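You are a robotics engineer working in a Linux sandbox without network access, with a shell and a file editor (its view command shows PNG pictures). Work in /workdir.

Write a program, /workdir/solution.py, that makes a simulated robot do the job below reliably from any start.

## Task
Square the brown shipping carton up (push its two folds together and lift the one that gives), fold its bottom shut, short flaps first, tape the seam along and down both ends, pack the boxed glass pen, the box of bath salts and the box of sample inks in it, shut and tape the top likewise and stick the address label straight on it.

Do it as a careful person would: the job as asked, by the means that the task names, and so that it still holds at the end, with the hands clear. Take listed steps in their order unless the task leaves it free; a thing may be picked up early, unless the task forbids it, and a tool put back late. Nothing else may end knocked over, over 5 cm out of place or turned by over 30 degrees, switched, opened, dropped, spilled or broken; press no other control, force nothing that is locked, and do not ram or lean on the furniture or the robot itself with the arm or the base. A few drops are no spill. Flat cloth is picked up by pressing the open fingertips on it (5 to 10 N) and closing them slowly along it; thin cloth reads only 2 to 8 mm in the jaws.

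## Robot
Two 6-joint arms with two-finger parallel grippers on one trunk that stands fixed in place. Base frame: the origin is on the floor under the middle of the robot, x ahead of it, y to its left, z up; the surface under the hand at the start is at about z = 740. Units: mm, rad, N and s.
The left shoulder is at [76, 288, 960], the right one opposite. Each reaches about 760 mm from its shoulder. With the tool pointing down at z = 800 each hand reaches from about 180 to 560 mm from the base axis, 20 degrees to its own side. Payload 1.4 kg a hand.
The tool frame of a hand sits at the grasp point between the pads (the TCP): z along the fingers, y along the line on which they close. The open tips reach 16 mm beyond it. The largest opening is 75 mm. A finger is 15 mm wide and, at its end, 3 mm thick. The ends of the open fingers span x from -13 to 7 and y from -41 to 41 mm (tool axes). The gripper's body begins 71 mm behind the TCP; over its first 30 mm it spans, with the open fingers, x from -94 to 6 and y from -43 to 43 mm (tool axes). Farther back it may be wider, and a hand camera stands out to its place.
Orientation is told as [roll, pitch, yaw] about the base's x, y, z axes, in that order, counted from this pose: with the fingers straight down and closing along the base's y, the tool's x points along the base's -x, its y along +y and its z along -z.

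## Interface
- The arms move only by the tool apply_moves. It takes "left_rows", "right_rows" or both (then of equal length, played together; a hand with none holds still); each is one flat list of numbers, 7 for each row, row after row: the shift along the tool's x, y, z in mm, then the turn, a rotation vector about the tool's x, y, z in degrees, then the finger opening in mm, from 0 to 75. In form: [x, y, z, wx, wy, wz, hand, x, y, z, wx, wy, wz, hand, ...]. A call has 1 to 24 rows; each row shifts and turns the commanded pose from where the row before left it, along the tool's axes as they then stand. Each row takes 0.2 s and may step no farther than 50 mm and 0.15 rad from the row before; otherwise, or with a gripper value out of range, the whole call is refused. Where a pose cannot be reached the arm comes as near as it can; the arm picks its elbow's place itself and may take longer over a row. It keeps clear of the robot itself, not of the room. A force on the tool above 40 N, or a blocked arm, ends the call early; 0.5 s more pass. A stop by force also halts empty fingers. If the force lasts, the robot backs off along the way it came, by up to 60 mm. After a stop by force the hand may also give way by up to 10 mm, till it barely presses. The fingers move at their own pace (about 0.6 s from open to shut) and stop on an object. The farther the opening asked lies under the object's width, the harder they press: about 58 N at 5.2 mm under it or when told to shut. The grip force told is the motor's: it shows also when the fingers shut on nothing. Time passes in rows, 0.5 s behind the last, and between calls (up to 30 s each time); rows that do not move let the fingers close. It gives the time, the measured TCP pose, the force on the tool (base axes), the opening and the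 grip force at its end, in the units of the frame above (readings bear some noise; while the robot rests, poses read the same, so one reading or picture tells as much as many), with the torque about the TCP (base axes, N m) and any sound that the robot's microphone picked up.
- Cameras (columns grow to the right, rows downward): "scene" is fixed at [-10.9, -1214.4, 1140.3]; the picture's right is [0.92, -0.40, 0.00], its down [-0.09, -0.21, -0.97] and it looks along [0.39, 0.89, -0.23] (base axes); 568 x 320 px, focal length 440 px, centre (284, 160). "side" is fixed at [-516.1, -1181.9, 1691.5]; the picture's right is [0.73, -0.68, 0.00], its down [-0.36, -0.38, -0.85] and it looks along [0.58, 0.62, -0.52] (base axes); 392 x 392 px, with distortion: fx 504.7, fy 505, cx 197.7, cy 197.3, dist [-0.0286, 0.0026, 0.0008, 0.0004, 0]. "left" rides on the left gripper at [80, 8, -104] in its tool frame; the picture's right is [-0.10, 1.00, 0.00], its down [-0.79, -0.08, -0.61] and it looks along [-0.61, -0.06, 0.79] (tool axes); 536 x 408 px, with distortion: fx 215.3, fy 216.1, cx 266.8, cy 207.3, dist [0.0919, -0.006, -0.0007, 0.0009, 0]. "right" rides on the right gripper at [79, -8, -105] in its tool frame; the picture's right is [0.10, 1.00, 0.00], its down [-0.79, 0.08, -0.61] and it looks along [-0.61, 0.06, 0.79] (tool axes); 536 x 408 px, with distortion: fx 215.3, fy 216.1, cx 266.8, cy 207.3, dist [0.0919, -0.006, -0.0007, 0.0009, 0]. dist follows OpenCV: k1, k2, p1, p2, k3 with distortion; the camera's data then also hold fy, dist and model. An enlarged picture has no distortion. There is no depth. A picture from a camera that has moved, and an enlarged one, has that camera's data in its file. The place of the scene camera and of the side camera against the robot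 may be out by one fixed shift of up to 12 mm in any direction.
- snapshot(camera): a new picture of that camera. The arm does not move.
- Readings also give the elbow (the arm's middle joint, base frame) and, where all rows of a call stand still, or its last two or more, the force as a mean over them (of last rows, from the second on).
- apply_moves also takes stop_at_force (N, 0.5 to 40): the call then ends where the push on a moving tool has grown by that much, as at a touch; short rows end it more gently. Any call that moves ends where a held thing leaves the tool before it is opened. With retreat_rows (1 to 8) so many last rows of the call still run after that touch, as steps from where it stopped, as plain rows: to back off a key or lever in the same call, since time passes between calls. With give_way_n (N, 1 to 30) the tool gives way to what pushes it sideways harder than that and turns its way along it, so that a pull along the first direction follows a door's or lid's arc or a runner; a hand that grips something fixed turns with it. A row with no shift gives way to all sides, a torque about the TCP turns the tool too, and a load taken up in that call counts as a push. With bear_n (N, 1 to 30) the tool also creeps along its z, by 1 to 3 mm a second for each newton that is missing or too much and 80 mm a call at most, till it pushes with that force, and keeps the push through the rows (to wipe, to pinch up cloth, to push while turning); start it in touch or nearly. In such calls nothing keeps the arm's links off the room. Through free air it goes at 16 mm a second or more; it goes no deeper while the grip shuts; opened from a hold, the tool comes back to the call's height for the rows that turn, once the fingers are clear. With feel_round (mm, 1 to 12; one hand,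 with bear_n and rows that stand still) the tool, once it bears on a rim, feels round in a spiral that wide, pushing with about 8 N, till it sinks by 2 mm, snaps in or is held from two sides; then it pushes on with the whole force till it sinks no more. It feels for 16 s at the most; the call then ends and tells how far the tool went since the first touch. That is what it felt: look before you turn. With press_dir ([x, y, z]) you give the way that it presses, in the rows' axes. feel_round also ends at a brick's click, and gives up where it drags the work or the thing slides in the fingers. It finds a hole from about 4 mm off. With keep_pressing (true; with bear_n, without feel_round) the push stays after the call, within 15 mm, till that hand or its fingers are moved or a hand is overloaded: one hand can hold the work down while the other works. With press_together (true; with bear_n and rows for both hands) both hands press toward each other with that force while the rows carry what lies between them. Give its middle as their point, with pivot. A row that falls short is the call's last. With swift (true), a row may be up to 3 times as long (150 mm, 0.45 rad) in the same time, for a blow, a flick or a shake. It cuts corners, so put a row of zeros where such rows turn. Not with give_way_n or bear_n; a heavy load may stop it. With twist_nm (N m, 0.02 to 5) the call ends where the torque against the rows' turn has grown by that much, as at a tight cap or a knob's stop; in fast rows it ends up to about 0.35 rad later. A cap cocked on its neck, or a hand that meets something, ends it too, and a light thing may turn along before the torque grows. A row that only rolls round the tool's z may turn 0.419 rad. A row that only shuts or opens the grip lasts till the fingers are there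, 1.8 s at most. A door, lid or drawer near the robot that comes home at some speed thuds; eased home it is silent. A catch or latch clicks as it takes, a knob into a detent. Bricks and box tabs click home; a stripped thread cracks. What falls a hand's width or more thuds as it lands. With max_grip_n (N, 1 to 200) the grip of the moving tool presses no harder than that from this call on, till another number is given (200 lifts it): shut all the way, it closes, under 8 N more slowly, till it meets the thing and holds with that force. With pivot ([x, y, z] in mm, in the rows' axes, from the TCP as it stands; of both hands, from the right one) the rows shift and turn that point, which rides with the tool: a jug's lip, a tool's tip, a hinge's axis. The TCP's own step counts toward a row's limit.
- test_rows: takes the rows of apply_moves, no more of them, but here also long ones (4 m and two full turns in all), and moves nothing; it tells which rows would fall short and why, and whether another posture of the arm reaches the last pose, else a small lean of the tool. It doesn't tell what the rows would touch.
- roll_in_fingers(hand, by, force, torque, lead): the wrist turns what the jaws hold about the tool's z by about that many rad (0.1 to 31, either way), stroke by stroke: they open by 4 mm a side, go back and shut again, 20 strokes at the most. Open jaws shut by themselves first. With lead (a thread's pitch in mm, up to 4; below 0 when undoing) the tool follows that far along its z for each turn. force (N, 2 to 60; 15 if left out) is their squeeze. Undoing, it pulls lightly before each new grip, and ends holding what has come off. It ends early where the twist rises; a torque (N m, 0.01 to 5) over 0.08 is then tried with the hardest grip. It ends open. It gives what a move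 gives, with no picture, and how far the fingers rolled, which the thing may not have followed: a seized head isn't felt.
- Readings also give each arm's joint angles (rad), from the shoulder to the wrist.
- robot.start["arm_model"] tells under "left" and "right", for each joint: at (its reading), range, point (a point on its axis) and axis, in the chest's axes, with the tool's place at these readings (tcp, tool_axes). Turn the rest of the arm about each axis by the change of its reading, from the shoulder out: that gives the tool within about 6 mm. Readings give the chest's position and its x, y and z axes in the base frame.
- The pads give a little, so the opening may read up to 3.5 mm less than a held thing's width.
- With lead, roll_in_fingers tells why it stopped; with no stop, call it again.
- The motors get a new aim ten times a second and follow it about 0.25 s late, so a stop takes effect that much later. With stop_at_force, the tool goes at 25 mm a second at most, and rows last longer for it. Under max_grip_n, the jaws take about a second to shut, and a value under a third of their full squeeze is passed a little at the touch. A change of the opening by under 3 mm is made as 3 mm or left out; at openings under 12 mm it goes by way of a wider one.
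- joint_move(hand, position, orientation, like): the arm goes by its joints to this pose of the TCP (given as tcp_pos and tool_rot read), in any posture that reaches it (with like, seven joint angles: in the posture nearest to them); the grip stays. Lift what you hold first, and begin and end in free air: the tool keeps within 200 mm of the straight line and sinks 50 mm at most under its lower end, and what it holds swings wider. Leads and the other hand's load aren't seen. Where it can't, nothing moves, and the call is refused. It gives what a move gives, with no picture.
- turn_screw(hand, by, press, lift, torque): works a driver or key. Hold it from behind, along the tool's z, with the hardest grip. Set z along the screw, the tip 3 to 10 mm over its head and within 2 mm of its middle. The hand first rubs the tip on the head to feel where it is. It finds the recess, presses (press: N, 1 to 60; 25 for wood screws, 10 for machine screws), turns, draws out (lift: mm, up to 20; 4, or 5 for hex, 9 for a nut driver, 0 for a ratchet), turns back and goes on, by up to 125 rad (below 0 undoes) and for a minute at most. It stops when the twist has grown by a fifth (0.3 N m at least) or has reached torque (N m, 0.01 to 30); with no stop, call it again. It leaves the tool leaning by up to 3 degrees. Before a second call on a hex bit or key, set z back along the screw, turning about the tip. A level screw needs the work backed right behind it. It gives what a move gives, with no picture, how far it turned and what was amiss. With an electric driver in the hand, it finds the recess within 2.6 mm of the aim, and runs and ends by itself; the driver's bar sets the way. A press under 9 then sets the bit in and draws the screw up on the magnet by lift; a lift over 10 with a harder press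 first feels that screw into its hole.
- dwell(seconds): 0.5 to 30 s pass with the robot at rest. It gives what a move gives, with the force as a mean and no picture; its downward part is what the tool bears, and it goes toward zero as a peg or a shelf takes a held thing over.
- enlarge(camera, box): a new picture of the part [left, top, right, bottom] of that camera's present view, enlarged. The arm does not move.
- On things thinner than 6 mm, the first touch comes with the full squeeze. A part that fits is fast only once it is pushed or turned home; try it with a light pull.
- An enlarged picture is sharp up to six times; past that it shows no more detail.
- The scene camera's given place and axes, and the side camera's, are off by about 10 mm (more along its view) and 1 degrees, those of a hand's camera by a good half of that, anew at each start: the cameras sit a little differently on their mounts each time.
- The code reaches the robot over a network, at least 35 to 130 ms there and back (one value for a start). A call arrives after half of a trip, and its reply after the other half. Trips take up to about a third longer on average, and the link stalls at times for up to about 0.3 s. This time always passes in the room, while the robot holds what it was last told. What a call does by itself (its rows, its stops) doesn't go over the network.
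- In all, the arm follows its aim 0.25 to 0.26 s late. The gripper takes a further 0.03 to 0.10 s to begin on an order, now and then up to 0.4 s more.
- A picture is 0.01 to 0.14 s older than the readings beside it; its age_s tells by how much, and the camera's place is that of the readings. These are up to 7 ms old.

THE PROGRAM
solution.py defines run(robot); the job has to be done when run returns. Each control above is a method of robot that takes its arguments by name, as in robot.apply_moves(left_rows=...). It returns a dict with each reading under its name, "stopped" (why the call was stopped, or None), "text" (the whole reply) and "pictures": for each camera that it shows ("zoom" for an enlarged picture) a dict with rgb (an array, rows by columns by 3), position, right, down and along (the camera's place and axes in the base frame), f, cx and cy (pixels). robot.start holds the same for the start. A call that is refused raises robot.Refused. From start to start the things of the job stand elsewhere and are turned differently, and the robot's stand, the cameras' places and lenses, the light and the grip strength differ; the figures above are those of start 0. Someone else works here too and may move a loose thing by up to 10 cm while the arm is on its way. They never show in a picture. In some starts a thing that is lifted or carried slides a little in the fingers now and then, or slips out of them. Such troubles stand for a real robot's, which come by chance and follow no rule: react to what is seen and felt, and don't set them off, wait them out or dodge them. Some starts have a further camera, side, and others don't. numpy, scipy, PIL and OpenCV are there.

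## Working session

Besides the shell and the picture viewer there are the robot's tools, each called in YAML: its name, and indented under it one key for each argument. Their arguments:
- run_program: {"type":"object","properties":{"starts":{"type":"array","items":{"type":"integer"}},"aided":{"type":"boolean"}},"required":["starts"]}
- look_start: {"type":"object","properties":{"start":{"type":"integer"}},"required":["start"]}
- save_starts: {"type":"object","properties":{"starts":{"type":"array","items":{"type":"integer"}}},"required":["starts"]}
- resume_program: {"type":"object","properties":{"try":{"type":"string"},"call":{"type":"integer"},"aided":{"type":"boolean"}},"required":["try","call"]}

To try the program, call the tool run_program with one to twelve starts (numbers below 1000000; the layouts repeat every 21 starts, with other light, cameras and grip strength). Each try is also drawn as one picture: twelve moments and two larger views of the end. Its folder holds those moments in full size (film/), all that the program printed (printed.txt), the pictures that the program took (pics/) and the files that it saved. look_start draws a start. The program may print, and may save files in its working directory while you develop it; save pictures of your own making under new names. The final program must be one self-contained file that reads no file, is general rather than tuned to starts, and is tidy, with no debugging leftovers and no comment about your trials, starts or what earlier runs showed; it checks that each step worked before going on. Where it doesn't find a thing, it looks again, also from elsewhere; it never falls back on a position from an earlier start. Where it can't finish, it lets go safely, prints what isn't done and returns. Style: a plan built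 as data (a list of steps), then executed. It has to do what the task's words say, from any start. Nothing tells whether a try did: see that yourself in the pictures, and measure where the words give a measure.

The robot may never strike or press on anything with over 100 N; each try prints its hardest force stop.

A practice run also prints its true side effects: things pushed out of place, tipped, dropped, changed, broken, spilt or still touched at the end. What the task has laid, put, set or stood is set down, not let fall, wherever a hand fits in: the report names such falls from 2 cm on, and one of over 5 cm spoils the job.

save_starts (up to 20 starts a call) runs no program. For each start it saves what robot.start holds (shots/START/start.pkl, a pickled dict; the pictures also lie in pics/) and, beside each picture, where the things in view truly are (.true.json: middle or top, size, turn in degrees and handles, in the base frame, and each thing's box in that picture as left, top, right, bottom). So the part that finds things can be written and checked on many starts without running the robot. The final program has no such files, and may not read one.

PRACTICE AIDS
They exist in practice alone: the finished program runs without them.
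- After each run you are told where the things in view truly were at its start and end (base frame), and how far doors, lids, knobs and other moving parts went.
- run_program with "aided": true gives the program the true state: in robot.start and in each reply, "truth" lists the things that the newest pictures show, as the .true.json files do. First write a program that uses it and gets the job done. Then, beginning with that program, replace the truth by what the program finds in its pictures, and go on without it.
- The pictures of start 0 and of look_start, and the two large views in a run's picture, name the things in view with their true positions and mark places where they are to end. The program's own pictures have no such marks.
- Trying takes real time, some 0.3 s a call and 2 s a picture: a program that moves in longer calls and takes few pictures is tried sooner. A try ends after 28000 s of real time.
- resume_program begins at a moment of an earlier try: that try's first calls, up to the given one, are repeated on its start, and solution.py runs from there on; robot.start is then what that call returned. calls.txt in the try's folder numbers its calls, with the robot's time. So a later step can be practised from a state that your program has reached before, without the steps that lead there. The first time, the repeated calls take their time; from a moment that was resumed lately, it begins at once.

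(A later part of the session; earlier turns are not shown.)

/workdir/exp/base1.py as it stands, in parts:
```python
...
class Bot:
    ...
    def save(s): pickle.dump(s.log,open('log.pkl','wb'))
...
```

run_program:
  starts: [221,222,223,224,225,226]

```text
start 221: the program ran to its end; ended at 1715 s after 1052 calls; force stops 0; side effects: none; picture: runs/110_start221/film.png
truly, at the start (base frame, mm): brown shipping carton middle [471.0, -138.0, 742.0], turned -80.0 degrees; boxed glass pen middle [401.0, 271.0, 756.0], turned 113.0 degrees; brown shipping carton inside top [422.0, -146.0, 818.0], turned -80.0 degrees; box of bath salts middle [511.0, 205.0, 760.0], turned -92.0 degrees; box of sample inks middle [597.0, 73.0, 762.0], turned 161.0 degrees; address label middle [604.0, 196.0, 815.0], turned -94.0 degrees; brown shipping carton left bottom flap middle [376.0, -113.0, 748.0], turned to 0.0 degrees (shut 90.0, open 0.0); brown shipping carton front bottom flap middle [379.0, -153.0, 742.0], turned to 0.0 degrees (shut 90.0, open 0.0); brown shipping carton left wall middle [465.0, -98.0, 748.0], turned to 2.0 degrees (shut 90.0, open 0.0); brown shipping carton back bottom flap middle [403.0, -301.0, 751.0], turned to 0.0 degrees (shut 90.0, open 0.0); brown shipping carton left top flap middle [553.0, -83.0, 748.0], turned to 0.0 degrees (shut 90.0, open 0.0); brown shipping carton front top flap middle [564.0, -122.0, 742.0], turned to 0.0 degrees (shut 90.0, open 0.0); brown shipping carton back wall middle [496.0, -286.0, 751.0], turned to 178.0 degrees (shut 90.0, open 0.0); brown shipping carton right bottom flap middle [414.0, -340.0, 744.0], turned to -0.0 degrees (shut 90.0, open 0.0); brown shipping carton right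 wall middle [503.0, -326.0, 744.0], turned to 2.0 degrees (shut 90.0, open 0.0); brown shipping carton back top flap middle [589.0, -270.0, 751.0], turned to 0.0 degrees (shut 90.0, open 0.0)
truly, at the end (base frame, mm): brown shipping carton middle [508.0, -116.0, 797.0], turned -50.0 degrees; boxed glass pen middle [491.0, -139.0, 764.0], turned 131.0 degrees; brown shipping carton inside top [450.0, -165.0, 748.0], turned -50.0 degrees; box of bath salts middle [438.0, -182.0, 767.0], turned -49.0 degrees; box of sample inks middle [437.0, -177.0, 810.0], turned 39.0 degrees; address label middle [426.0, -179.0, 855.0], turned -139.0 degrees; brown shipping carton back top flap middle [418.0, -188.0, 853.0], turned to 90.3 degrees (shut 90.0, open 0.0); brown shipping carton back wall middle [389.0, -213.0, 797.0], turned to 88.8 degrees (shut 90.0, open 0.0); brown shipping carton right top flap middle [500.0, -224.0, 847.0], turned to 93.4 degrees (shut 90.0, open 0.0); brown shipping carton left top flap middle [397.0, -105.0, 849.0], turned to 90.4 degrees (shut 90.0, open 0.0); brown shipping carton right wall middle [524.0, -253.0, 797.0], turned to 91.2 degrees (shut 90.0, open 0.0); brown shipping carton front top flap middle [479.0, -140.0, 853.0], turned to 90.3 degrees (shut 90.0, open 0.0); brown shipping carton back bottom flap middle [418.0, -188.0, 742.0], turned to 90.0 degrees (shut 90.0, open 0.0); brown shipping carton right bottom flap middle [500.0, -224.0, 745.0], turned to 89.7 degrees (shut 90.0, open 0.0); brown shipping carton left wall middle [373.0, -75.0, 797.0], turned to 91.2 degrees (shut 90.0, open 0.0); brown shipping carton left bottom flap middle [397.0, -105.0, 745.0], turned to 89.7 degrees (shut 90.0, open 0.0)
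truly, parts that move: brown shipping carton left bottom flap turns from 90 (shut) to 0 (open) degrees: 0 at the start, 0 to 148.2 on the way, 89.7 at the end; brown shipping carton front bottom flap turns from 90 (shut) to 0 (open) degrees: 0 at the start, 0 to 90.3 on the way, 90 at the end; brown shipping carton left wall turns from 90 (shut) to 0 (open) degrees: 2 at the start, 2 to 135 on the way, 91.2 at the end; brown shipping carton back bottom flap turns from 90 (shut) to 0 (open) degrees: 0 at the start, 0 to 90.3 on the way, 90 at the end; brown shipping carton left top flap turns from 90 (shut) to 0 (open) degrees: 0 at the start, 0 to 147.1 on the way, 90.4 at the end; brown shipping carton front top flap turns from 90 (shut) to 0 (open) degrees: 0 at the start, -2 to 90.5 on the way, 90.3 at the end; brown shipping carton back wall turns from 90 (shut) to 0 (open) degrees: 178 at the start, 45 to 178 on the way, 88.8 at the end; brown shipping carton right bottom flap turns from 90 (shut) to 0 (open) degrees: -0 at the start, -0 to 147.6 on the way, 89.7 at the end
pack the bath salts: something is in the way of the bath salts
Done.

start 222: the program ran to its end; ended at 1950 s after 1223 calls; force stops 0; side effects: none; picture: runs/110_start222/film.png
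truly, at the start (base frame, mm): boxed glass pen middle [276.0, 72.0, 756.0], turned 97.0 degrees; brown shipping carton inside top [445.0, -204.0, 818.0], turned -93.0 degrees; box of bath salts middle [398.0, 168.0, 760.0], turned 151.0 degrees; box of sample inks middle [358.0, -44.0, 762.0], turned -83.0 degrees; address label middle [593.0, 19.0, 815.0], turned -90.0 degrees; brown shipping carton left bottom flap middle [407.0, -162.0, 748.0], turned to 0.0 degrees (shut 90.0, open 0.0); brown shipping carton front bottom flap middle [400.0, -201.0, 742.0], turned to 0.0 degrees (shut 90.0, open 0.0); brown shipping carton back bottom flap middle [392.0, -351.0, 751.0], turned to 0.0 degrees (shut 90.0, open 0.0); brown shipping carton left wall middle [496.0, -167.0, 748.0], turned to 2.0 degrees (shut 90.0, open 0.0); brown shipping carton right bottom flap middle [394.0, -391.0, 744.0], turned to -0.0 degrees (shut 90.0, open 0.0); brown shipping carton back wall middle [486.0, -356.0, 751.0], turned to 178.0 degrees (shut 90.0, open 0.0); brown shipping carton right wall middle [484.0, -397.0, 744.0], turned to 2.0 degrees (shut 90.0, open 0.0); brown shipping carton left top flap middle [586.0, -172.0, 748.0], turned to 0.0 degrees (shut 90.0, open 0.0); brown shipping carton front top flap middle [588.0, -212.0, 742.0], turned to 0.0 degrees (shut 90.0, open 0.0); brown shipping carton back top flap middle [580.0, -362.0, 751.0], turned to 0.0 degrees (shut 90.0, open 0.0); brown shipping carton right top flap middle [573.0, -401.0, 744.0], turned to -0.0 degrees (shut 90.0, open 0.0)
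truly, at the end (base frame, mm): brown shipping carton middle [505.0, -123.0, 797.0], turned -52.0 degrees; boxed glass pen middle [478.0, -137.0, 764.0], turned -52.0 degrees; brown shipping carton inside top [445.0, -171.0, 748.0], turned -52.0 degrees; box of bath salts middle [433.0, -182.0, 767.0], turned -52.0 degrees; box of sample inks middle [431.0, -183.0, 810.0], turned 38.0 degrees; address label middle [420.0, -184.0, 855.0], turned -141.0 degrees; brown shipping carton back top flap middle [413.0, -192.0, 853.0], turned to 90.2 degrees (shut 90.0, open 0.0); brown shipping carton back wall middle [383.0, -216.0, 797.0], turned to 88.7 degrees (shut 90.0, open 0.0); brown shipping carton right top flap middle [494.0, -231.0, 849.0], turned to 89.9 degrees (shut 90.0, open 0.0); brown shipping carton left top flap middle [394.0, -109.0, 849.0], turned to 89.9 degrees (shut 90.0, open 0.0); brown shipping carton right wall middle [517.0, -261.0, 797.0], turned to 91.3 degrees (shut 90.0, open 0.0); brown shipping carton front top flap middle [475.0, -147.0, 853.0], turned to 90.2 degrees (shut 90.0, open 0.0); brown shipping carton back bottom flap middle [413.0, -192.0, 742.0], turned to 90.0 degrees (shut 90.0, open 0.0); brown shipping carton left wall middle [371.0, -78.0, 797.0], turned to 91.3 degrees (shut 90.0, open 0.0); brown shipping carton left bottom flap middle [394.0, -109.0, 745.0], turned to 89.7 degrees (shut 90.0, open 0.0); brown shipping carton front bottom flap middle [475.0, -147.0, 742.0], turned to 90.0 degrees (shut 90.0, open 0.0)
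truly, parts that move: brown shipping carton left bottom flap turns from 90 (shut) to 0 (open) degrees: 0 at the start, 0 to 141.5 on the way, 89.7 at the end; brown shipping carton front bottom flap turns from 90 (shut) to 0 (open) degrees: 0 at the start, -0.4 to 90.3 on the way, 90 at the end; brown shipping carton back bottom flap turns from 90 (shut) to 0 (open) degrees: 0 at the start, -0.4 to 90.3 on the way, 90 at the end; brown shipping carton left wall turns from 90 (shut) to 0 (open) degrees: 2 at the start, 2 to 135 on the way, 91.3 at the end; brown shipping carton right bottom flap turns from 90 (shut) to 0 (open) degrees: -0 at the start, -0 to 144 on the way, 89.7 at the end; brown shipping carton back wall turns from 90 (shut) to 0 (open) degrees: 178 at the start, 45 to 178 on the way, 88.7 at the end; brown shipping carton right wall turns from 90 (shut) to 0 (open) degrees: 2 at the start, 2 to 135 on the way, 91.3 at the end; brown shipping carton left top flap turns from 90 (shut) to 0 (open) degrees: 0 at the start, 0 to 146.4 on the way, 89.9 at the end
tape the bottom: a move has been stopped short
Done.

start 223: the program ran to its end; ended at 1633 s after 977 calls; force stops 0; side effects: none; picture: runs/110_start223/film.png
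truly, at the start (base frame, mm): brown shipping carton middle [452.0, -136.0, 742.0], turned -69.0 degrees; boxed glass pen middle [336.0, 133.0, 756.0], turned -91.0 degrees; brown shipping carton inside top [406.0, -153.0, 818.0], turned -69.0 degrees; box of bath salts middle [484.0, 131.0, 760.0], turned -66.0 degrees; box of sample inks middle [610.0, 254.0, 762.0], turned -85.0 degrees; address label middle [607.0, 121.0, 815.0], turned -85.0 degrees; brown shipping carton left bottom flap middle [354.0, -130.0, 748.0], turned to 0.0 degrees (shut 90.0, open 0.0); brown shipping carton front bottom flap middle [364.0, -169.0, 742.0], turned to 0.0 degrees (shut 90.0, open 0.0); brown shipping carton left wall middle [438.0, -98.0, 748.0], turned to 2.0 degrees (shut 90.0, open 0.0); brown shipping carton back bottom flap middle [417.0, -309.0, 751.0], turned to 0.0 degrees (shut 90.0, open 0.0); brown shipping carton left top flap middle [522.0, -67.0, 748.0], turned to 0.0 degrees (shut 90.0, open 0.0); brown shipping carton back wall middle [505.0, -276.0, 751.0], turned to 178.0 degrees (shut 90.0, open 0.0); brown shipping carton front top flap middle [540.0, -103.0, 742.0], turned to 0.0 degrees (shut 90.0, open 0.0); brown shipping carton right bottom flap middle [435.0, -345.0, 744.0], turned to -0.0 degrees (shut 90.0, open 0.0); brown shipping carton right wall middle [519.0, -314.0, 744.0], turned to 2.0 degrees (shut 90.0, open 0.0); brown shipping carton back top flap middle [593.0, -243.0, 751.0], turned to 0.0 degrees (shut 90.0, open 0.0)
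truly, at the end (base frame, mm): brown shipping carton middle [502.0, -122.0, 797.0], turned -48.0 degrees; boxed glass pen middle [478.0, -140.0, 764.0], turned 131.0 degrees; brown shipping carton inside top [445.0, -173.0, 748.0], turned -48.0 degrees; box of bath salts middle [434.0, -186.0, 767.0], turned -48.0 degrees; box of sample inks middle [430.0, -185.0, 810.0], turned -138.0 degrees; address label middle [422.0, -190.0, 855.0], turned -137.0 degrees; brown shipping carton back top flap middle [415.0, -197.0, 853.0], turned to 90.3 degrees (shut 90.0, open 0.0); brown shipping carton back wall middle [386.0, -222.0, 797.0], turned to 89.2 degrees (shut 90.0, open 0.0); brown shipping carton right top flap middle [497.0, -230.0, 849.0], turned to 90.1 degrees (shut 90.0, open 0.0); brown shipping carton left top flap middle [391.0, -114.0, 849.0], turned to 89.9 degrees (shut 90.0, open 0.0); brown shipping carton right wall middle [522.0, -259.0, 797.0], turned to 90.8 degrees (shut 90.0, open 0.0); brown shipping carton front top flap middle [474.0, -147.0, 853.0], turned to 90.2 degrees (shut 90.0, open 0.0); brown shipping carton back bottom flap middle [415.0, -197.0, 742.0], turned to 90.0 degrees (shut 90.0, open 0.0); brown shipping carton right bottom flap middle [497.0, -230.0, 745.0], turned to 89.7 degrees (shut 90.0, open 0.0); brown shipping carton left wall middle [366.0, -85.0, 797.0], turned to 90.8 degrees (shut 90.0, open 0.0); red tape gun middle [520.0, -548.0, 769.0], turned 31.0 degrees
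truly, parts that move: brown shipping carton left bottom flap turns from 90 (shut) to 0 (open) degrees: 0 at the start, 0 to 142.7 on the way, 89.7 at the end; brown shipping carton front bottom flap turns from 90 (shut) to 0 (open) degrees: 0 at the start, -1.3 to 90.3 on the way, 90 at the end; brown shipping carton left wall turns from 90 (shut) to 0 (open) degrees: 2 at the start, 2 to 135 on the way, 90.8 at the end; brown shipping carton back bottom flap turns from 90 (shut) to 0 (open) degrees: 0 at the start, -1.2 to 90.3 on the way, 90 at the end; brown shipping carton left top flap turns from 90 (shut) to 0 (open) degrees: 0 at the start, -0.8 to 139.7 on the way, 89.9 at the end; brown shipping carton back wall turns from 90 (shut) to 0 (open) degrees: 178 at the start, 45 to 178 on the way, 89.2 at the end; brown shipping carton front top flap turns from 90 (shut) to 0 (open) degrees: 0 at the start, -0.7 to 90.3 on the way, 90.2 at the end; brown shipping carton right bottom flap turns from 90 (shut) to 0 (open) degrees: -0 at the start, -0.3 to 147.3 on the way, 89.7 at the end
push the carton's folds together: the fingertips have slipped off the carton
Done.

start 224: the program ran to its end; ended at 1570 s after 916 calls; force stops 0; side effects: none; picture: runs/110_start224/film.png
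truly, at the start (base frame, mm): brown shipping carton middle [372.0, -91.0, 742.0], turned -76.0 degrees; boxed glass pen middle [349.0, 91.0, 756.0], turned -11.0 degrees; brown shipping carton inside top [324.0, -103.0, 818.0], turned -76.0 degrees; box of bath salts middle [282.0, 339.0, 760.0], turned -42.0 degrees; box of sample inks middle [408.0, 230.0, 762.0], turned -75.0 degrees; address label middle [527.0, 111.0, 815.0], turned -100.0 degrees; brown shipping carton front bottom flap middle [281.0, -113.0, 742.0], turned to 0.0 degrees (shut 90.0, open 0.0); brown shipping carton left bottom flap middle [275.0, -74.0, 748.0], turned to 0.0 degrees (shut 90.0, open 0.0); brown shipping carton left wall middle [362.0, -52.0, 748.0], turned to 2.0 degrees (shut 90.0, open 0.0); brown shipping carton back bottom flap middle [316.0, -259.0, 751.0], turned to 0.0 degrees (shut 90.0, open 0.0); brown shipping carton back wall middle [407.0, -237.0, 751.0], turned to 178.0 degrees (shut 90.0, open 0.0); brown shipping carton right bottom flap middle [329.0, -297.0, 744.0], turned to -0.0 degrees (shut 90.0, open 0.0); brown shipping carton left top flap middle [450.0, -31.0, 748.0], turned to 0.0 degrees (shut 90.0, open 0.0); label feeder middle [552.0, 106.0, 777.0], turned -100.0 degrees; brown shipping carton front top flap middle [463.0, -69.0, 742.0], turned to 0.0 degrees (shut 90.0, open 0.0); brown shipping carton right wall middle [417.0, -276.0, 744.0], turned to 2.0 degrees (shut 90.0, open 0.0)
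truly, at the end (base frame, mm): brown shipping carton middle [510.0, -118.0, 797.0], turned -50.0 degrees; boxed glass pen middle [487.0, -137.0, 764.0], turned 132.0 degrees; brown shipping carton inside top [451.0, -168.0, 748.0], turned -50.0 degrees; box of bath salts middle [443.0, -179.0, 767.0], turned 130.0 degrees; box of sample inks middle [439.0, -180.0, 810.0], turned 40.0 degrees; address label middle [426.0, -183.0, 855.0], turned -140.0 degrees; brown shipping carton back top flap middle [422.0, -193.0, 853.0], turned to 90.3 degrees (shut 90.0, open 0.0); brown shipping carton back wall middle [393.0, -218.0, 797.0], turned to 90.3 degrees (shut 90.0, open 0.0); red tape gun middle [413.0, -470.0, 769.0], turned 18.0 degrees; brown shipping carton right top flap middle [502.0, -228.0, 849.0], turned to 90.0 degrees (shut 90.0, open 0.0); brown shipping carton left top flap middle [400.0, -108.0, 849.0], turned to 90.0 degrees (shut 90.0, open 0.0); brown shipping carton right wall middle [527.0, -257.0, 797.0], turned to 89.7 degrees (shut 90.0, open 0.0); brown shipping carton front top flap middle [481.0, -143.0, 853.0], turned to 90.2 degrees (shut 90.0, open 0.0); brown shipping carton back bottom flap middle [422.0, -193.0, 742.0], turned to 90.0 degrees (shut 90.0, open 0.0); brown shipping carton left wall middle [375.0, -79.0, 797.0], turned to 89.7 degrees (shut 90.0, open 0.0); label feeder middle [552.0, 106.0, 777.0], turned -100.0 degrees
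truly, parts that move: brown shipping carton front bottom flap turns from 90 (shut) to 0 (open) degrees: 0 at the start, 0 to 90.4 on the way, 90 at the end; brown shipping carton left bottom flap turns from 90 (shut) to 0 (open) degrees: 0 at the start, 0 to 141.9 on the way, 89.7 at the end; brown shipping carton left wall turns from 90 (shut) to 0 (open) degrees: 2 at the start, 2 to 135 on the way, 89.7 at the end; brown shipping carton back bottom flap turns from 90 (shut) to 0 (open) degrees: 0 at the start, 0 to 90.3 on the way, 90 at the end; brown shipping carton back wall turns from 90 (shut) to 0 (open) degrees: 178 at the start, 45 to 178 on the way, 90.3 at the end; brown shipping carton right bottom flap turns from 90 (shut) to 0 (open) degrees: -0 at the start, -0 to 150.7 on the way, 89.7 at the end; brown shipping carton left top flap turns from 90 (shut) to 0 (open) degrees: 0 at the start, 0 to 144.8 on the way, 90 at the end; brown shipping carton front top flap turns from 90 (shut) to 0 (open) degrees: 0 at the start, -0.4 to 90.3 on the way, 90.2 at the end
Done.

start 225: the program ran to its end; ended at 1705 s after 1043 calls; force stops 0; side effects: none; picture: runs/110_start225/film.png
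truly, at the start (base frame, mm): boxed glass pen middle [266.0, 76.0, 756.0], turned 81.0 degrees; brown shipping carton inside top [258.0, -253.0, 818.0], turned -77.0 degrees; box of bath salts middle [388.0, 132.0, 760.0], turned -91.0 degrees; box of sample inks middle [385.0, -26.0, 762.0], turned -3.0 degrees; address label middle [492.0, 17.0, 815.0], turned -91.0 degrees; brown shipping carton left wall middle [297.0, -203.0, 748.0], turned to 2.0 degrees (shut 90.0, open 0.0); brown shipping carton back wall middle [342.0, -388.0, 751.0], turned to 178.0 degrees (shut 90.0, open 0.0); brown shipping carton front top flap middle [398.0, -220.0, 742.0], turned to 0.0 degrees (shut 90.0, open 0.0); brown shipping carton left top flap middle [385.0, -182.0, 748.0], turned to 0.0 degrees (shut 90.0, open 0.0); brown shipping carton back top flap middle [433.0, -366.0, 751.0], turned to 0.0 degrees (shut 90.0, open 0.0); brown shipping carton front bottom flap middle [215.0, -264.0, 742.0], turned to 0.0 degrees (shut 90.0, open 0.0); brown shipping carton left bottom flap middle [210.0, -224.0, 748.0], turned to 0.0 degrees (shut 90.0, open 0.0); brown shipping carton back bottom flap middle [250.0, -409.0, 751.0], turned to 0.0 degrees (shut 90.0, open 0.0); label feeder middle [518.0, 17.0, 777.0], turned -91.0 degrees; leaflet middle [731.0, -313.0, 873.0], turned -93.0 degrees
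truly, at the end (base frame, mm): brown shipping carton middle [477.0, -145.0, 797.0], turned -47.0 degrees; boxed glass pen middle [455.0, -168.0, 764.0], turned 132.0 degrees; brown shipping carton inside top [421.0, -198.0, 748.0], turned -47.0 degrees; box of bath salts middle [411.0, -210.0, 767.0], turned 133.0 degrees; box of sample inks middle [405.0, -213.0, 810.0], turned 42.0 degrees; address label middle [397.0, -216.0, 855.0], turned -137.0 degrees; brown shipping carton back top flap middle [393.0, -225.0, 853.0], turned to 90.2 degrees (shut 90.0, open 0.0); brown shipping carton back wall middle [365.0, -251.0, 797.0], turned to 90.2 degrees (shut 90.0, open 0.0); brown shipping carton right top flap middle [475.0, -255.0, 849.0], turned to 89.9 degrees (shut 90.0, open 0.0); brown shipping carton left top flap middle [367.0, -141.0, 849.0], turned to 89.9 degrees (shut 90.0, open 0.0); brown shipping carton front top flap middle [449.0, -171.0, 853.0], turned to 90.0 degrees (shut 90.0, open 0.0); brown shipping carton right wall middle [501.0, -283.0, 797.0], turned to 89.8 degrees (shut 90.0, open 0.0); brown shipping carton back bottom flap middle [393.0, -225.0, 742.0], turned to 90.0 degrees (shut 90.0, open 0.0); brown shipping carton left wall middle [341.0, -113.0, 797.0], turned to 89.8 degrees (shut 90.0, open 0.0); brown shipping carton left bottom flap middle [367.0, -141.0, 745.0], turned to 89.7 degrees (shut 90.0, open 0.0); brown shipping carton front bottom flap middle [449.0, -171.0, 742.0], turned to 90.0 degrees (shut 90.0, open 0.0)
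truly, parts that move: brown shipping carton left wall turns from 90 (shut) to 0 (open) degrees: 2 at the start, 2 to 135 on the way, 89.8 at the end; brown shipping carton back wall turns from 90 (shut) to 0 (open) degrees: 178 at the start, 45 to 178 on the way, 90.2 at the end; brown shipping carton front top flap turns from 90 (shut) to 0 (open) degrees: 0 at the start, -0.3 to 90.3 on the way, 90 at the end; brown shipping carton left top flap turns from 90 (shut) to 0 (open) degrees: 0 at the start, 0 to 145.3 on the way, 89.9 at the end; brown shipping carton back top flap turns from 90 (shut) to 0 (open) degrees: 0 at the start, -1.5 to 90.3 on the way, 90.2 at the end; brown shipping carton front bottom flap turns from 90 (shut) to 0 (open) degrees: 0 at the start, 0 to 90.3 on the way, 90 at the end; brown shipping carton left bottom flap turns from 90 (shut) to 0 (open) degrees: 0 at the start, 0 to 141.6 on the way, 89.7 at the end; brown shipping carton back bottom flap turns from 90 (shut) to 0 (open) degrees: 0 at the start, 0 to 90.3 on the way, 90 at the end
Done.

start 226: the program ran to its end; ended at 1590 s after 942 calls; force stops 0; side effects: none; picture: runs/110_start226/film.png
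truly, at the start (base frame, mm): brown shipping carton middle [437.0, -198.0, 742.0], turned -100.0 degrees; boxed glass pen middle [380.0, 177.0, 756.0], turned -89.0 degrees; brown shipping carton inside top [388.0, -189.0, 818.0], turned -100.0 degrees; box of bath salts middle [539.0, 236.0, 760.0], turned 145.0 degrees; box of sample inks middle [380.0, -2.0, 762.0], turned 158.0 degrees; address label middle [620.0, 78.0, 815.0], turned -78.0 degrees; brown shipping carton front bottom flap middle [345.0, -182.0, 742.0], turned to 0.0 degrees (shut 90.0, open 0.0); brown shipping carton left bottom flap middle [355.0, -143.0, 748.0], turned to 0.0 degrees (shut 90.0, open 0.0); brown shipping carton back bottom flap middle [319.0, -329.0, 751.0], turned to 0.0 degrees (shut 90.0, open 0.0); brown shipping carton left wall middle [444.0, -158.0, 748.0], turned to 2.0 degrees (shut 90.0, open 0.0); brown shipping carton back wall middle [411.0, -346.0, 751.0], turned to 178.0 degrees (shut 90.0, open 0.0); brown shipping carton front top flap middle [530.0, -214.0, 742.0], turned to 0.0 degrees (shut 90.0, open 0.0); brown shipping carton left top flap middle [533.0, -174.0, 748.0], turned to 0.0 degrees (shut 90.0, open 0.0); brown shipping carton back top flap middle [504.0, -362.0, 751.0], turned to 0.0 degrees (shut 90.0, open 0.0); label feeder middle [646.0, 83.0, 777.0], turned -78.0 degrees
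truly, at the end (base frame, mm): brown shipping carton middle [506.0, -122.0, 797.0], turned -52.0 degrees; boxed glass pen middle [484.0, -144.0, 764.0], turned 128.0 degrees; brown shipping carton inside top [445.0, -170.0, 748.0], turned -52.0 degrees; box of bath salts middle [437.0, -183.0, 767.0], turned -52.0 degrees; box of sample inks middle [436.0, -184.0, 810.0], turned -142.0 degrees; address label middle [423.0, -189.0, 855.0], turned -142.0 degrees; brown shipping carton back top flap middle [419.0, -198.0, 853.0], turned to 90.3 degrees (shut 90.0, open 0.0); brown shipping carton back wall middle [389.0, -222.0, 797.0], turned to 92.5 degrees (shut 90.0, open 0.0); brown shipping carton right top flap middle [495.0, -235.0, 849.0], turned to 90.0 degrees (shut 90.0, open 0.0); brown shipping carton right wall middle [519.0, -264.0, 797.0], turned to 87.5 degrees (shut 90.0, open 0.0); brown shipping carton left top flap middle [400.0, -109.0, 849.0], turned to 91.0 degrees (shut 90.0, open 0.0); brown shipping carton front top flap middle [476.0, -146.0, 853.0], turned to 90.2 degrees (shut 90.0, open 0.0); brown shipping carton back bottom flap middle [419.0, -198.0, 742.0], turned to 90.0 degrees (shut 90.0, open 0.0); brown shipping carton left wall middle [375.0, -80.0, 797.0], turned to 87.5 degrees (shut 90.0, open 0.0); brown shipping carton left bottom flap middle [400.0, -109.0, 745.0], turned to 89.7 degrees (shut 90.0, open 0.0); brown shipping carton front bottom flap middle [476.0, -146.0, 742.0], turned to 90.0 degrees (shut 90.0, open 0.0)
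truly, parts that move: brown shipping carton front bottom flap turns from 90 (shut) to 0 (open) degrees: 0 at the start, -1.4 to 90.3 on the way, 90 at the end; brown shipping carton left bottom flap turns from 90 (shut) to 0 (open) degrees: 0 at the start, 0 to 146.4 on the way, 89.7 at the end; brown shipping carton back bottom flap turns from 90 (shut) to 0 (open) degrees: 0 at the start, -1.7 to 90.3 on the way, 90 at the end; brown shipping carton left wall turns from 90 (shut) to 0 (open) degrees: 2 at the start, 2 to 135 on the way, 87.5 at the end; brown shipping carton back wall turns from 90 (shut) to 0 (open) degrees: 178 at the start, 45 to 178 on the way, 92.5 at the end; brown shipping carton front top flap turns from 90 (shut) to 0 (open) degrees: 0 at the start, 0 to 90.3 on the way, 90.2 at the end; brown shipping carton left top flap turns from 90 (shut) to 0 (open) degrees: 0 at the start, 0 to 150.2 on the way, 91 at the end; brown shipping carton back top flap turns from 90 (shut) to 0 (open) degrees: 0 at the start, 0 to 90.3 on the way, 90.3 at the end
Done.
```

```bash
cd /workdir; cat tools/endviews.py; python3 tools/endviews.py 110_start221 110_start222 110_start223
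```

```text
"""endviews.py RUN...: per run, the two ends of the bottom's and of the top's tape, and the label, as the hands saw them -> /tmp/m.png"""
import sys,glob,re,os,json
import numpy as np
from PIL import Image, ImageDraw
W,H=321,245
M=Image.new('RGB',(5*W,H*(len(sys.argv)-1)))
for r,run in enumerate(sys.argv[1:]):
    d=f'/workdir/runs/{run}'
    pics=[p for p in sorted(glob.glob(d+'/pics/*.png'),key=lambda f:int(os.path.basename(f).split('_')[0])) if not os.path.basename(p).startswith('000')]
    calls=[l.split() for l in open(d+'/calls.txt') if l[0].isdigit()]
    shots=[k for k,c in enumerate(calls) if c[3] in('snapshot','enlarge')]
    assert len(shots)==len(pics),(len(shots),len(pics))
    gaps=[i+1 for i,(a,b) in enumerate(zip(shots,shots[1:])) if b-a>30 and not any(c[3]=='dwell' for c in calls[a:b])]
    label=gaps[-1]
    def hand(i): return pics[i].split('_')[-1][0]
    tapes=[g for g in gaps[:-1] if ''.join(map(hand,range(g-1,g+5)))in('rrrlrl','rrrrlr')]
    chosen=[]
    for g in (tapes[0],tapes[-1]):
        rest=pics[g+4:g+13]; k=next(i for i,p in enumerate(rest) if 'right' in p)
        j=k
        while j<k+3 and hand(g+5+j)=='r' and shots[g+5+j]-shots[g+4+j]<=3: j+=1
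        chosen+=[rest[k-1],pics[g+4+j]]
    chosen.append(pics[label+2])
    print(run,'gaps',[calls[shots[g]][1] for g in gaps],'tapes',[calls[shots[g]][1] for g in tapes],[os.path.basename(p)[:-4] for p in chosen])
    for c,p in enumerate(chosen):
        im=Image.open(p).convert('RGB').resize((W,H),Image.LANCZOS); ImageDraw.Draw(im).text((3,3),f"{run} {['bottom L','bottom R','top L','top R','label'][c]}",fill=(0,255,0)); M.paste(im,(c*W,r*H))
M.save('/tmp/m.png')
110_start221 gaps ['658.8', '1379.2', '1521.9', '1674.5'] tapes ['658.8', '1379.2', '1521.9'] ['420_left', '427_right', '1002_left', '1006_right', '1085_right']
110_start222 gaps ['719.4', '888.2', '1139.5', '1763.6', '1910.3'] tapes ['719.4', '888.2', '1139.5', '1763.6'] ['480_left', '485_right', '1172_left', '1176_right', '1256_right']
110_start223 gaps ['780.4', '1433.4', '1588.4'] tapes ['780.4', '1433.4'] ['500_left', '504_right', '920_left', '924_right', '1007_right']
```

View /tmp/m.png

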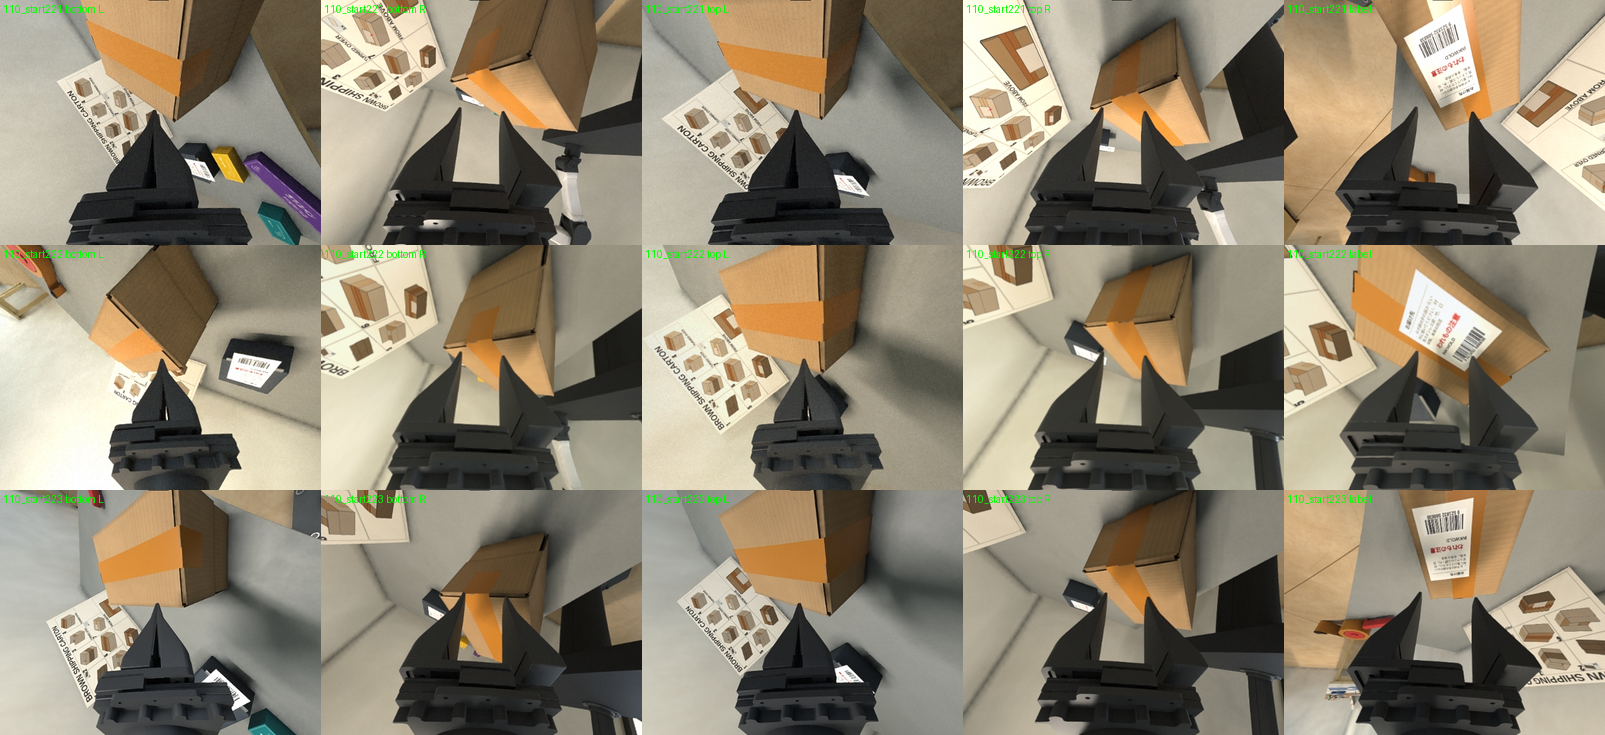

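```bash
cd /workdir && cmp solution.py runs/final_110.py && echo same && wc solution.py && cat tools/endviews.py && ls runs | tail -20
```

```text
same
  3170  20509 172685 solution.py
"""endviews.py RUN...: per run, the two ends of the bottom's and of the top's tape, and the label, as the hands saw them -> /tmp/m.png"""
import sys,glob,re,os,json
import numpy as np
from PIL import Image, ImageDraw
W,H=321,245
M=Image.new('RGB',(5*W,H*(len(sys.argv)-1)))
for r,run in enumerate(sys.argv[1:]):
    d=f'/workdir/runs/{run}'
    pics=[p for p in sorted(glob.glob(d+'/pics/*.png'),key=lambda f:int(os.path.basename(f).split('_')[0])) if not os.path.basename(p).startswith('000')]
    calls=[l.split() for l in open(d+'/calls.txt') if l[0].isdigit()]
    shots=[k for k,c in enumerate(calls) if c[3] in('snapshot','enlarge')]
    assert len(shots)==len(pics),(len(shots),len(pics))
    gaps=[i+1 for i,(a,b) in enumerate(zip(shots,shots[1:])) if b-a>30 and not any(c[3]=='dwell' for c in calls[a:b])]
    label=gaps[-1]
    def hand(i): return pics[i].split('_')[-1][0]
    tapes=[g for g in gaps[:-1] if ''.join(map(hand,range(g-1,g+5)))in('rrrlrl','rrrrlr')]
    chosen=[]
    for g in (tapes[0],tapes[-1]):
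        rest=pics[g+4:g+13]; k=next(i for i,p in enumerate(rest) if 'right' in p)
        j=k
        while j<k+3 and hand(g+5+j)=='r' and shots[g+5+j]-shots[g+4+j]<=3: j+=1
        chosen+=[rest[k-1],pics[g+4+j]]
    chosen.append(pics[label+2])
    print(run,'gaps',[calls[shots[g]][1] for g in gaps],'tapes',[calls[shots[g]][1] for g in tapes],[os.path.basename(p)[:-4] for p in chosen])
    for c,p in enumerate(chosen):
        im=Image.open(p).convert('RGB').resize((W,H),Image.LANCZOS); ImageDraw.Draw(im).text((3,3),f"{run} {['bottom L','bottom R','top L','top R','label'][c]}",fill=(0,255,0)); M.paste(im,(c*W,r*H))
M.save('/tmp/m.png')
106_start214
106_start215
106_start216
106_start217
107_start200
107_start206
107_start212
107_start218
107_start219
107_start220
108_start220
109_start219
110_start221
110_start222
110_start223
110_start224
110_start225
110_start226
final_104.py
final_110.py
```

```bash
cd /workdir && python3 tools/endviews.py 110_start224 110_start225 110_start226
```

```text
110_start224 gaps ['692.0', '1375.1', '1532.2'] tapes ['692.0', '1375.1'] ['434_left', '438_right', '867_left', '871_right', '950_right']
110_start225 gaps ['752.4', '1516.3', '1664.7'] tapes ['752.4', '1516.3'] ['490_left', '494_right', '986_left', '990_right', '1073_right']
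110_start226 gaps ['692.3', '1394.2', '1548.9'] tapes ['692.3', '1394.2'] ['448_left', '452_right', '891_left', '895_right', '975_right']
```

View /tmp/m.png

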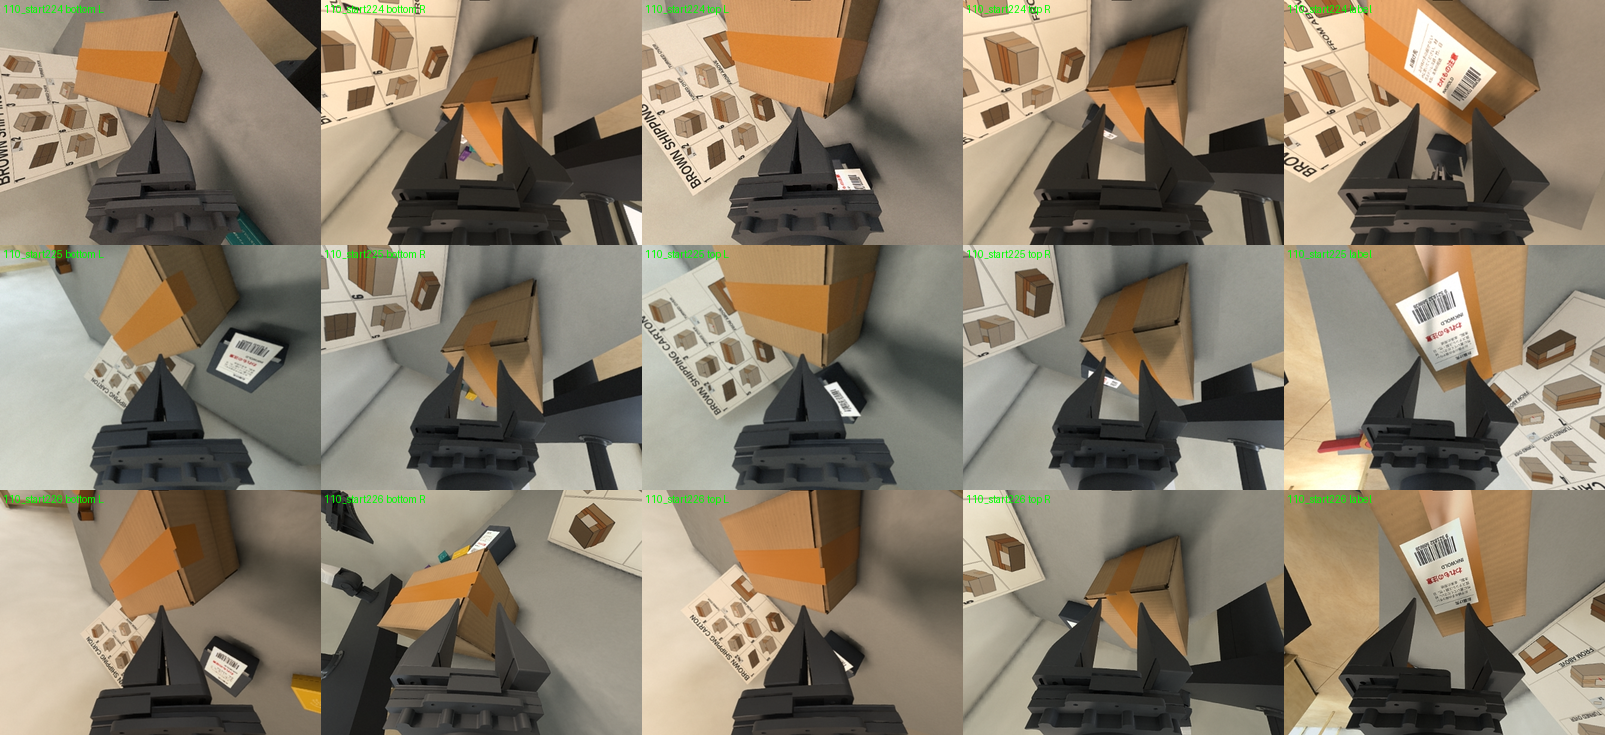

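```bash
cd /workdir && sed -e 's/for g in (tapes\[0\],tapes\[-1\]):/for g in (tapes[int(os.environ.get("B",0))],tapes[-1]):/' -i tools/endviews.py && cp /tmp/m.png /tmp/m_224.png && cat runs/110_start222/printed.txt
```

```text
tape the bottom: a move has been stopped short
Done.
```

```bash
cd /workdir && B=-2 python3 tools/endviews.py 110_start222 && python3 - <<'E'
import glob,os
from PIL import Image, ImageDraw
d='/workdir/runs/110_start222'
pics=[p for p in sorted(glob.glob(d+'/pics/*.png'),key=lambda f:int(os.path.basename(f).split('_')[0])) if not os.path.basename(p).startswith('000')]
calls=[l.split() for l in open(d+'/calls.txt') if l[0].isdigit()]
shots=[c for c in calls if c[3] in('snapshot','enlarge')]
sel=[(p,c[1]) for p,c in zip(pics,shots) if 1139<=float(c[1])<=1200][:15]
W,H=321,245
M=Image.new('RGB',(5*W,3*H))
for i,(p,t) in enumerate(sel):
    im=Image.open(p).convert('RGB').resize((W,H),Image.LANCZOS); ImageDraw.Draw(im).text((3,3),os.path.basename(p)+' '+t,fill=(0,255,0)); M.paste(im,((i%5)*W,(i//5)*H))
M.save('/tmp/m2.png')
E
```

```text
110_start222 gaps ['719.4', '888.2', '1139.5', '1763.6', '1910.3'] tapes ['719.4', '888.2', '1139.5', '1763.6'] ['760_left', '764_right', '1172_left', '1176_right', '1256_right']
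```

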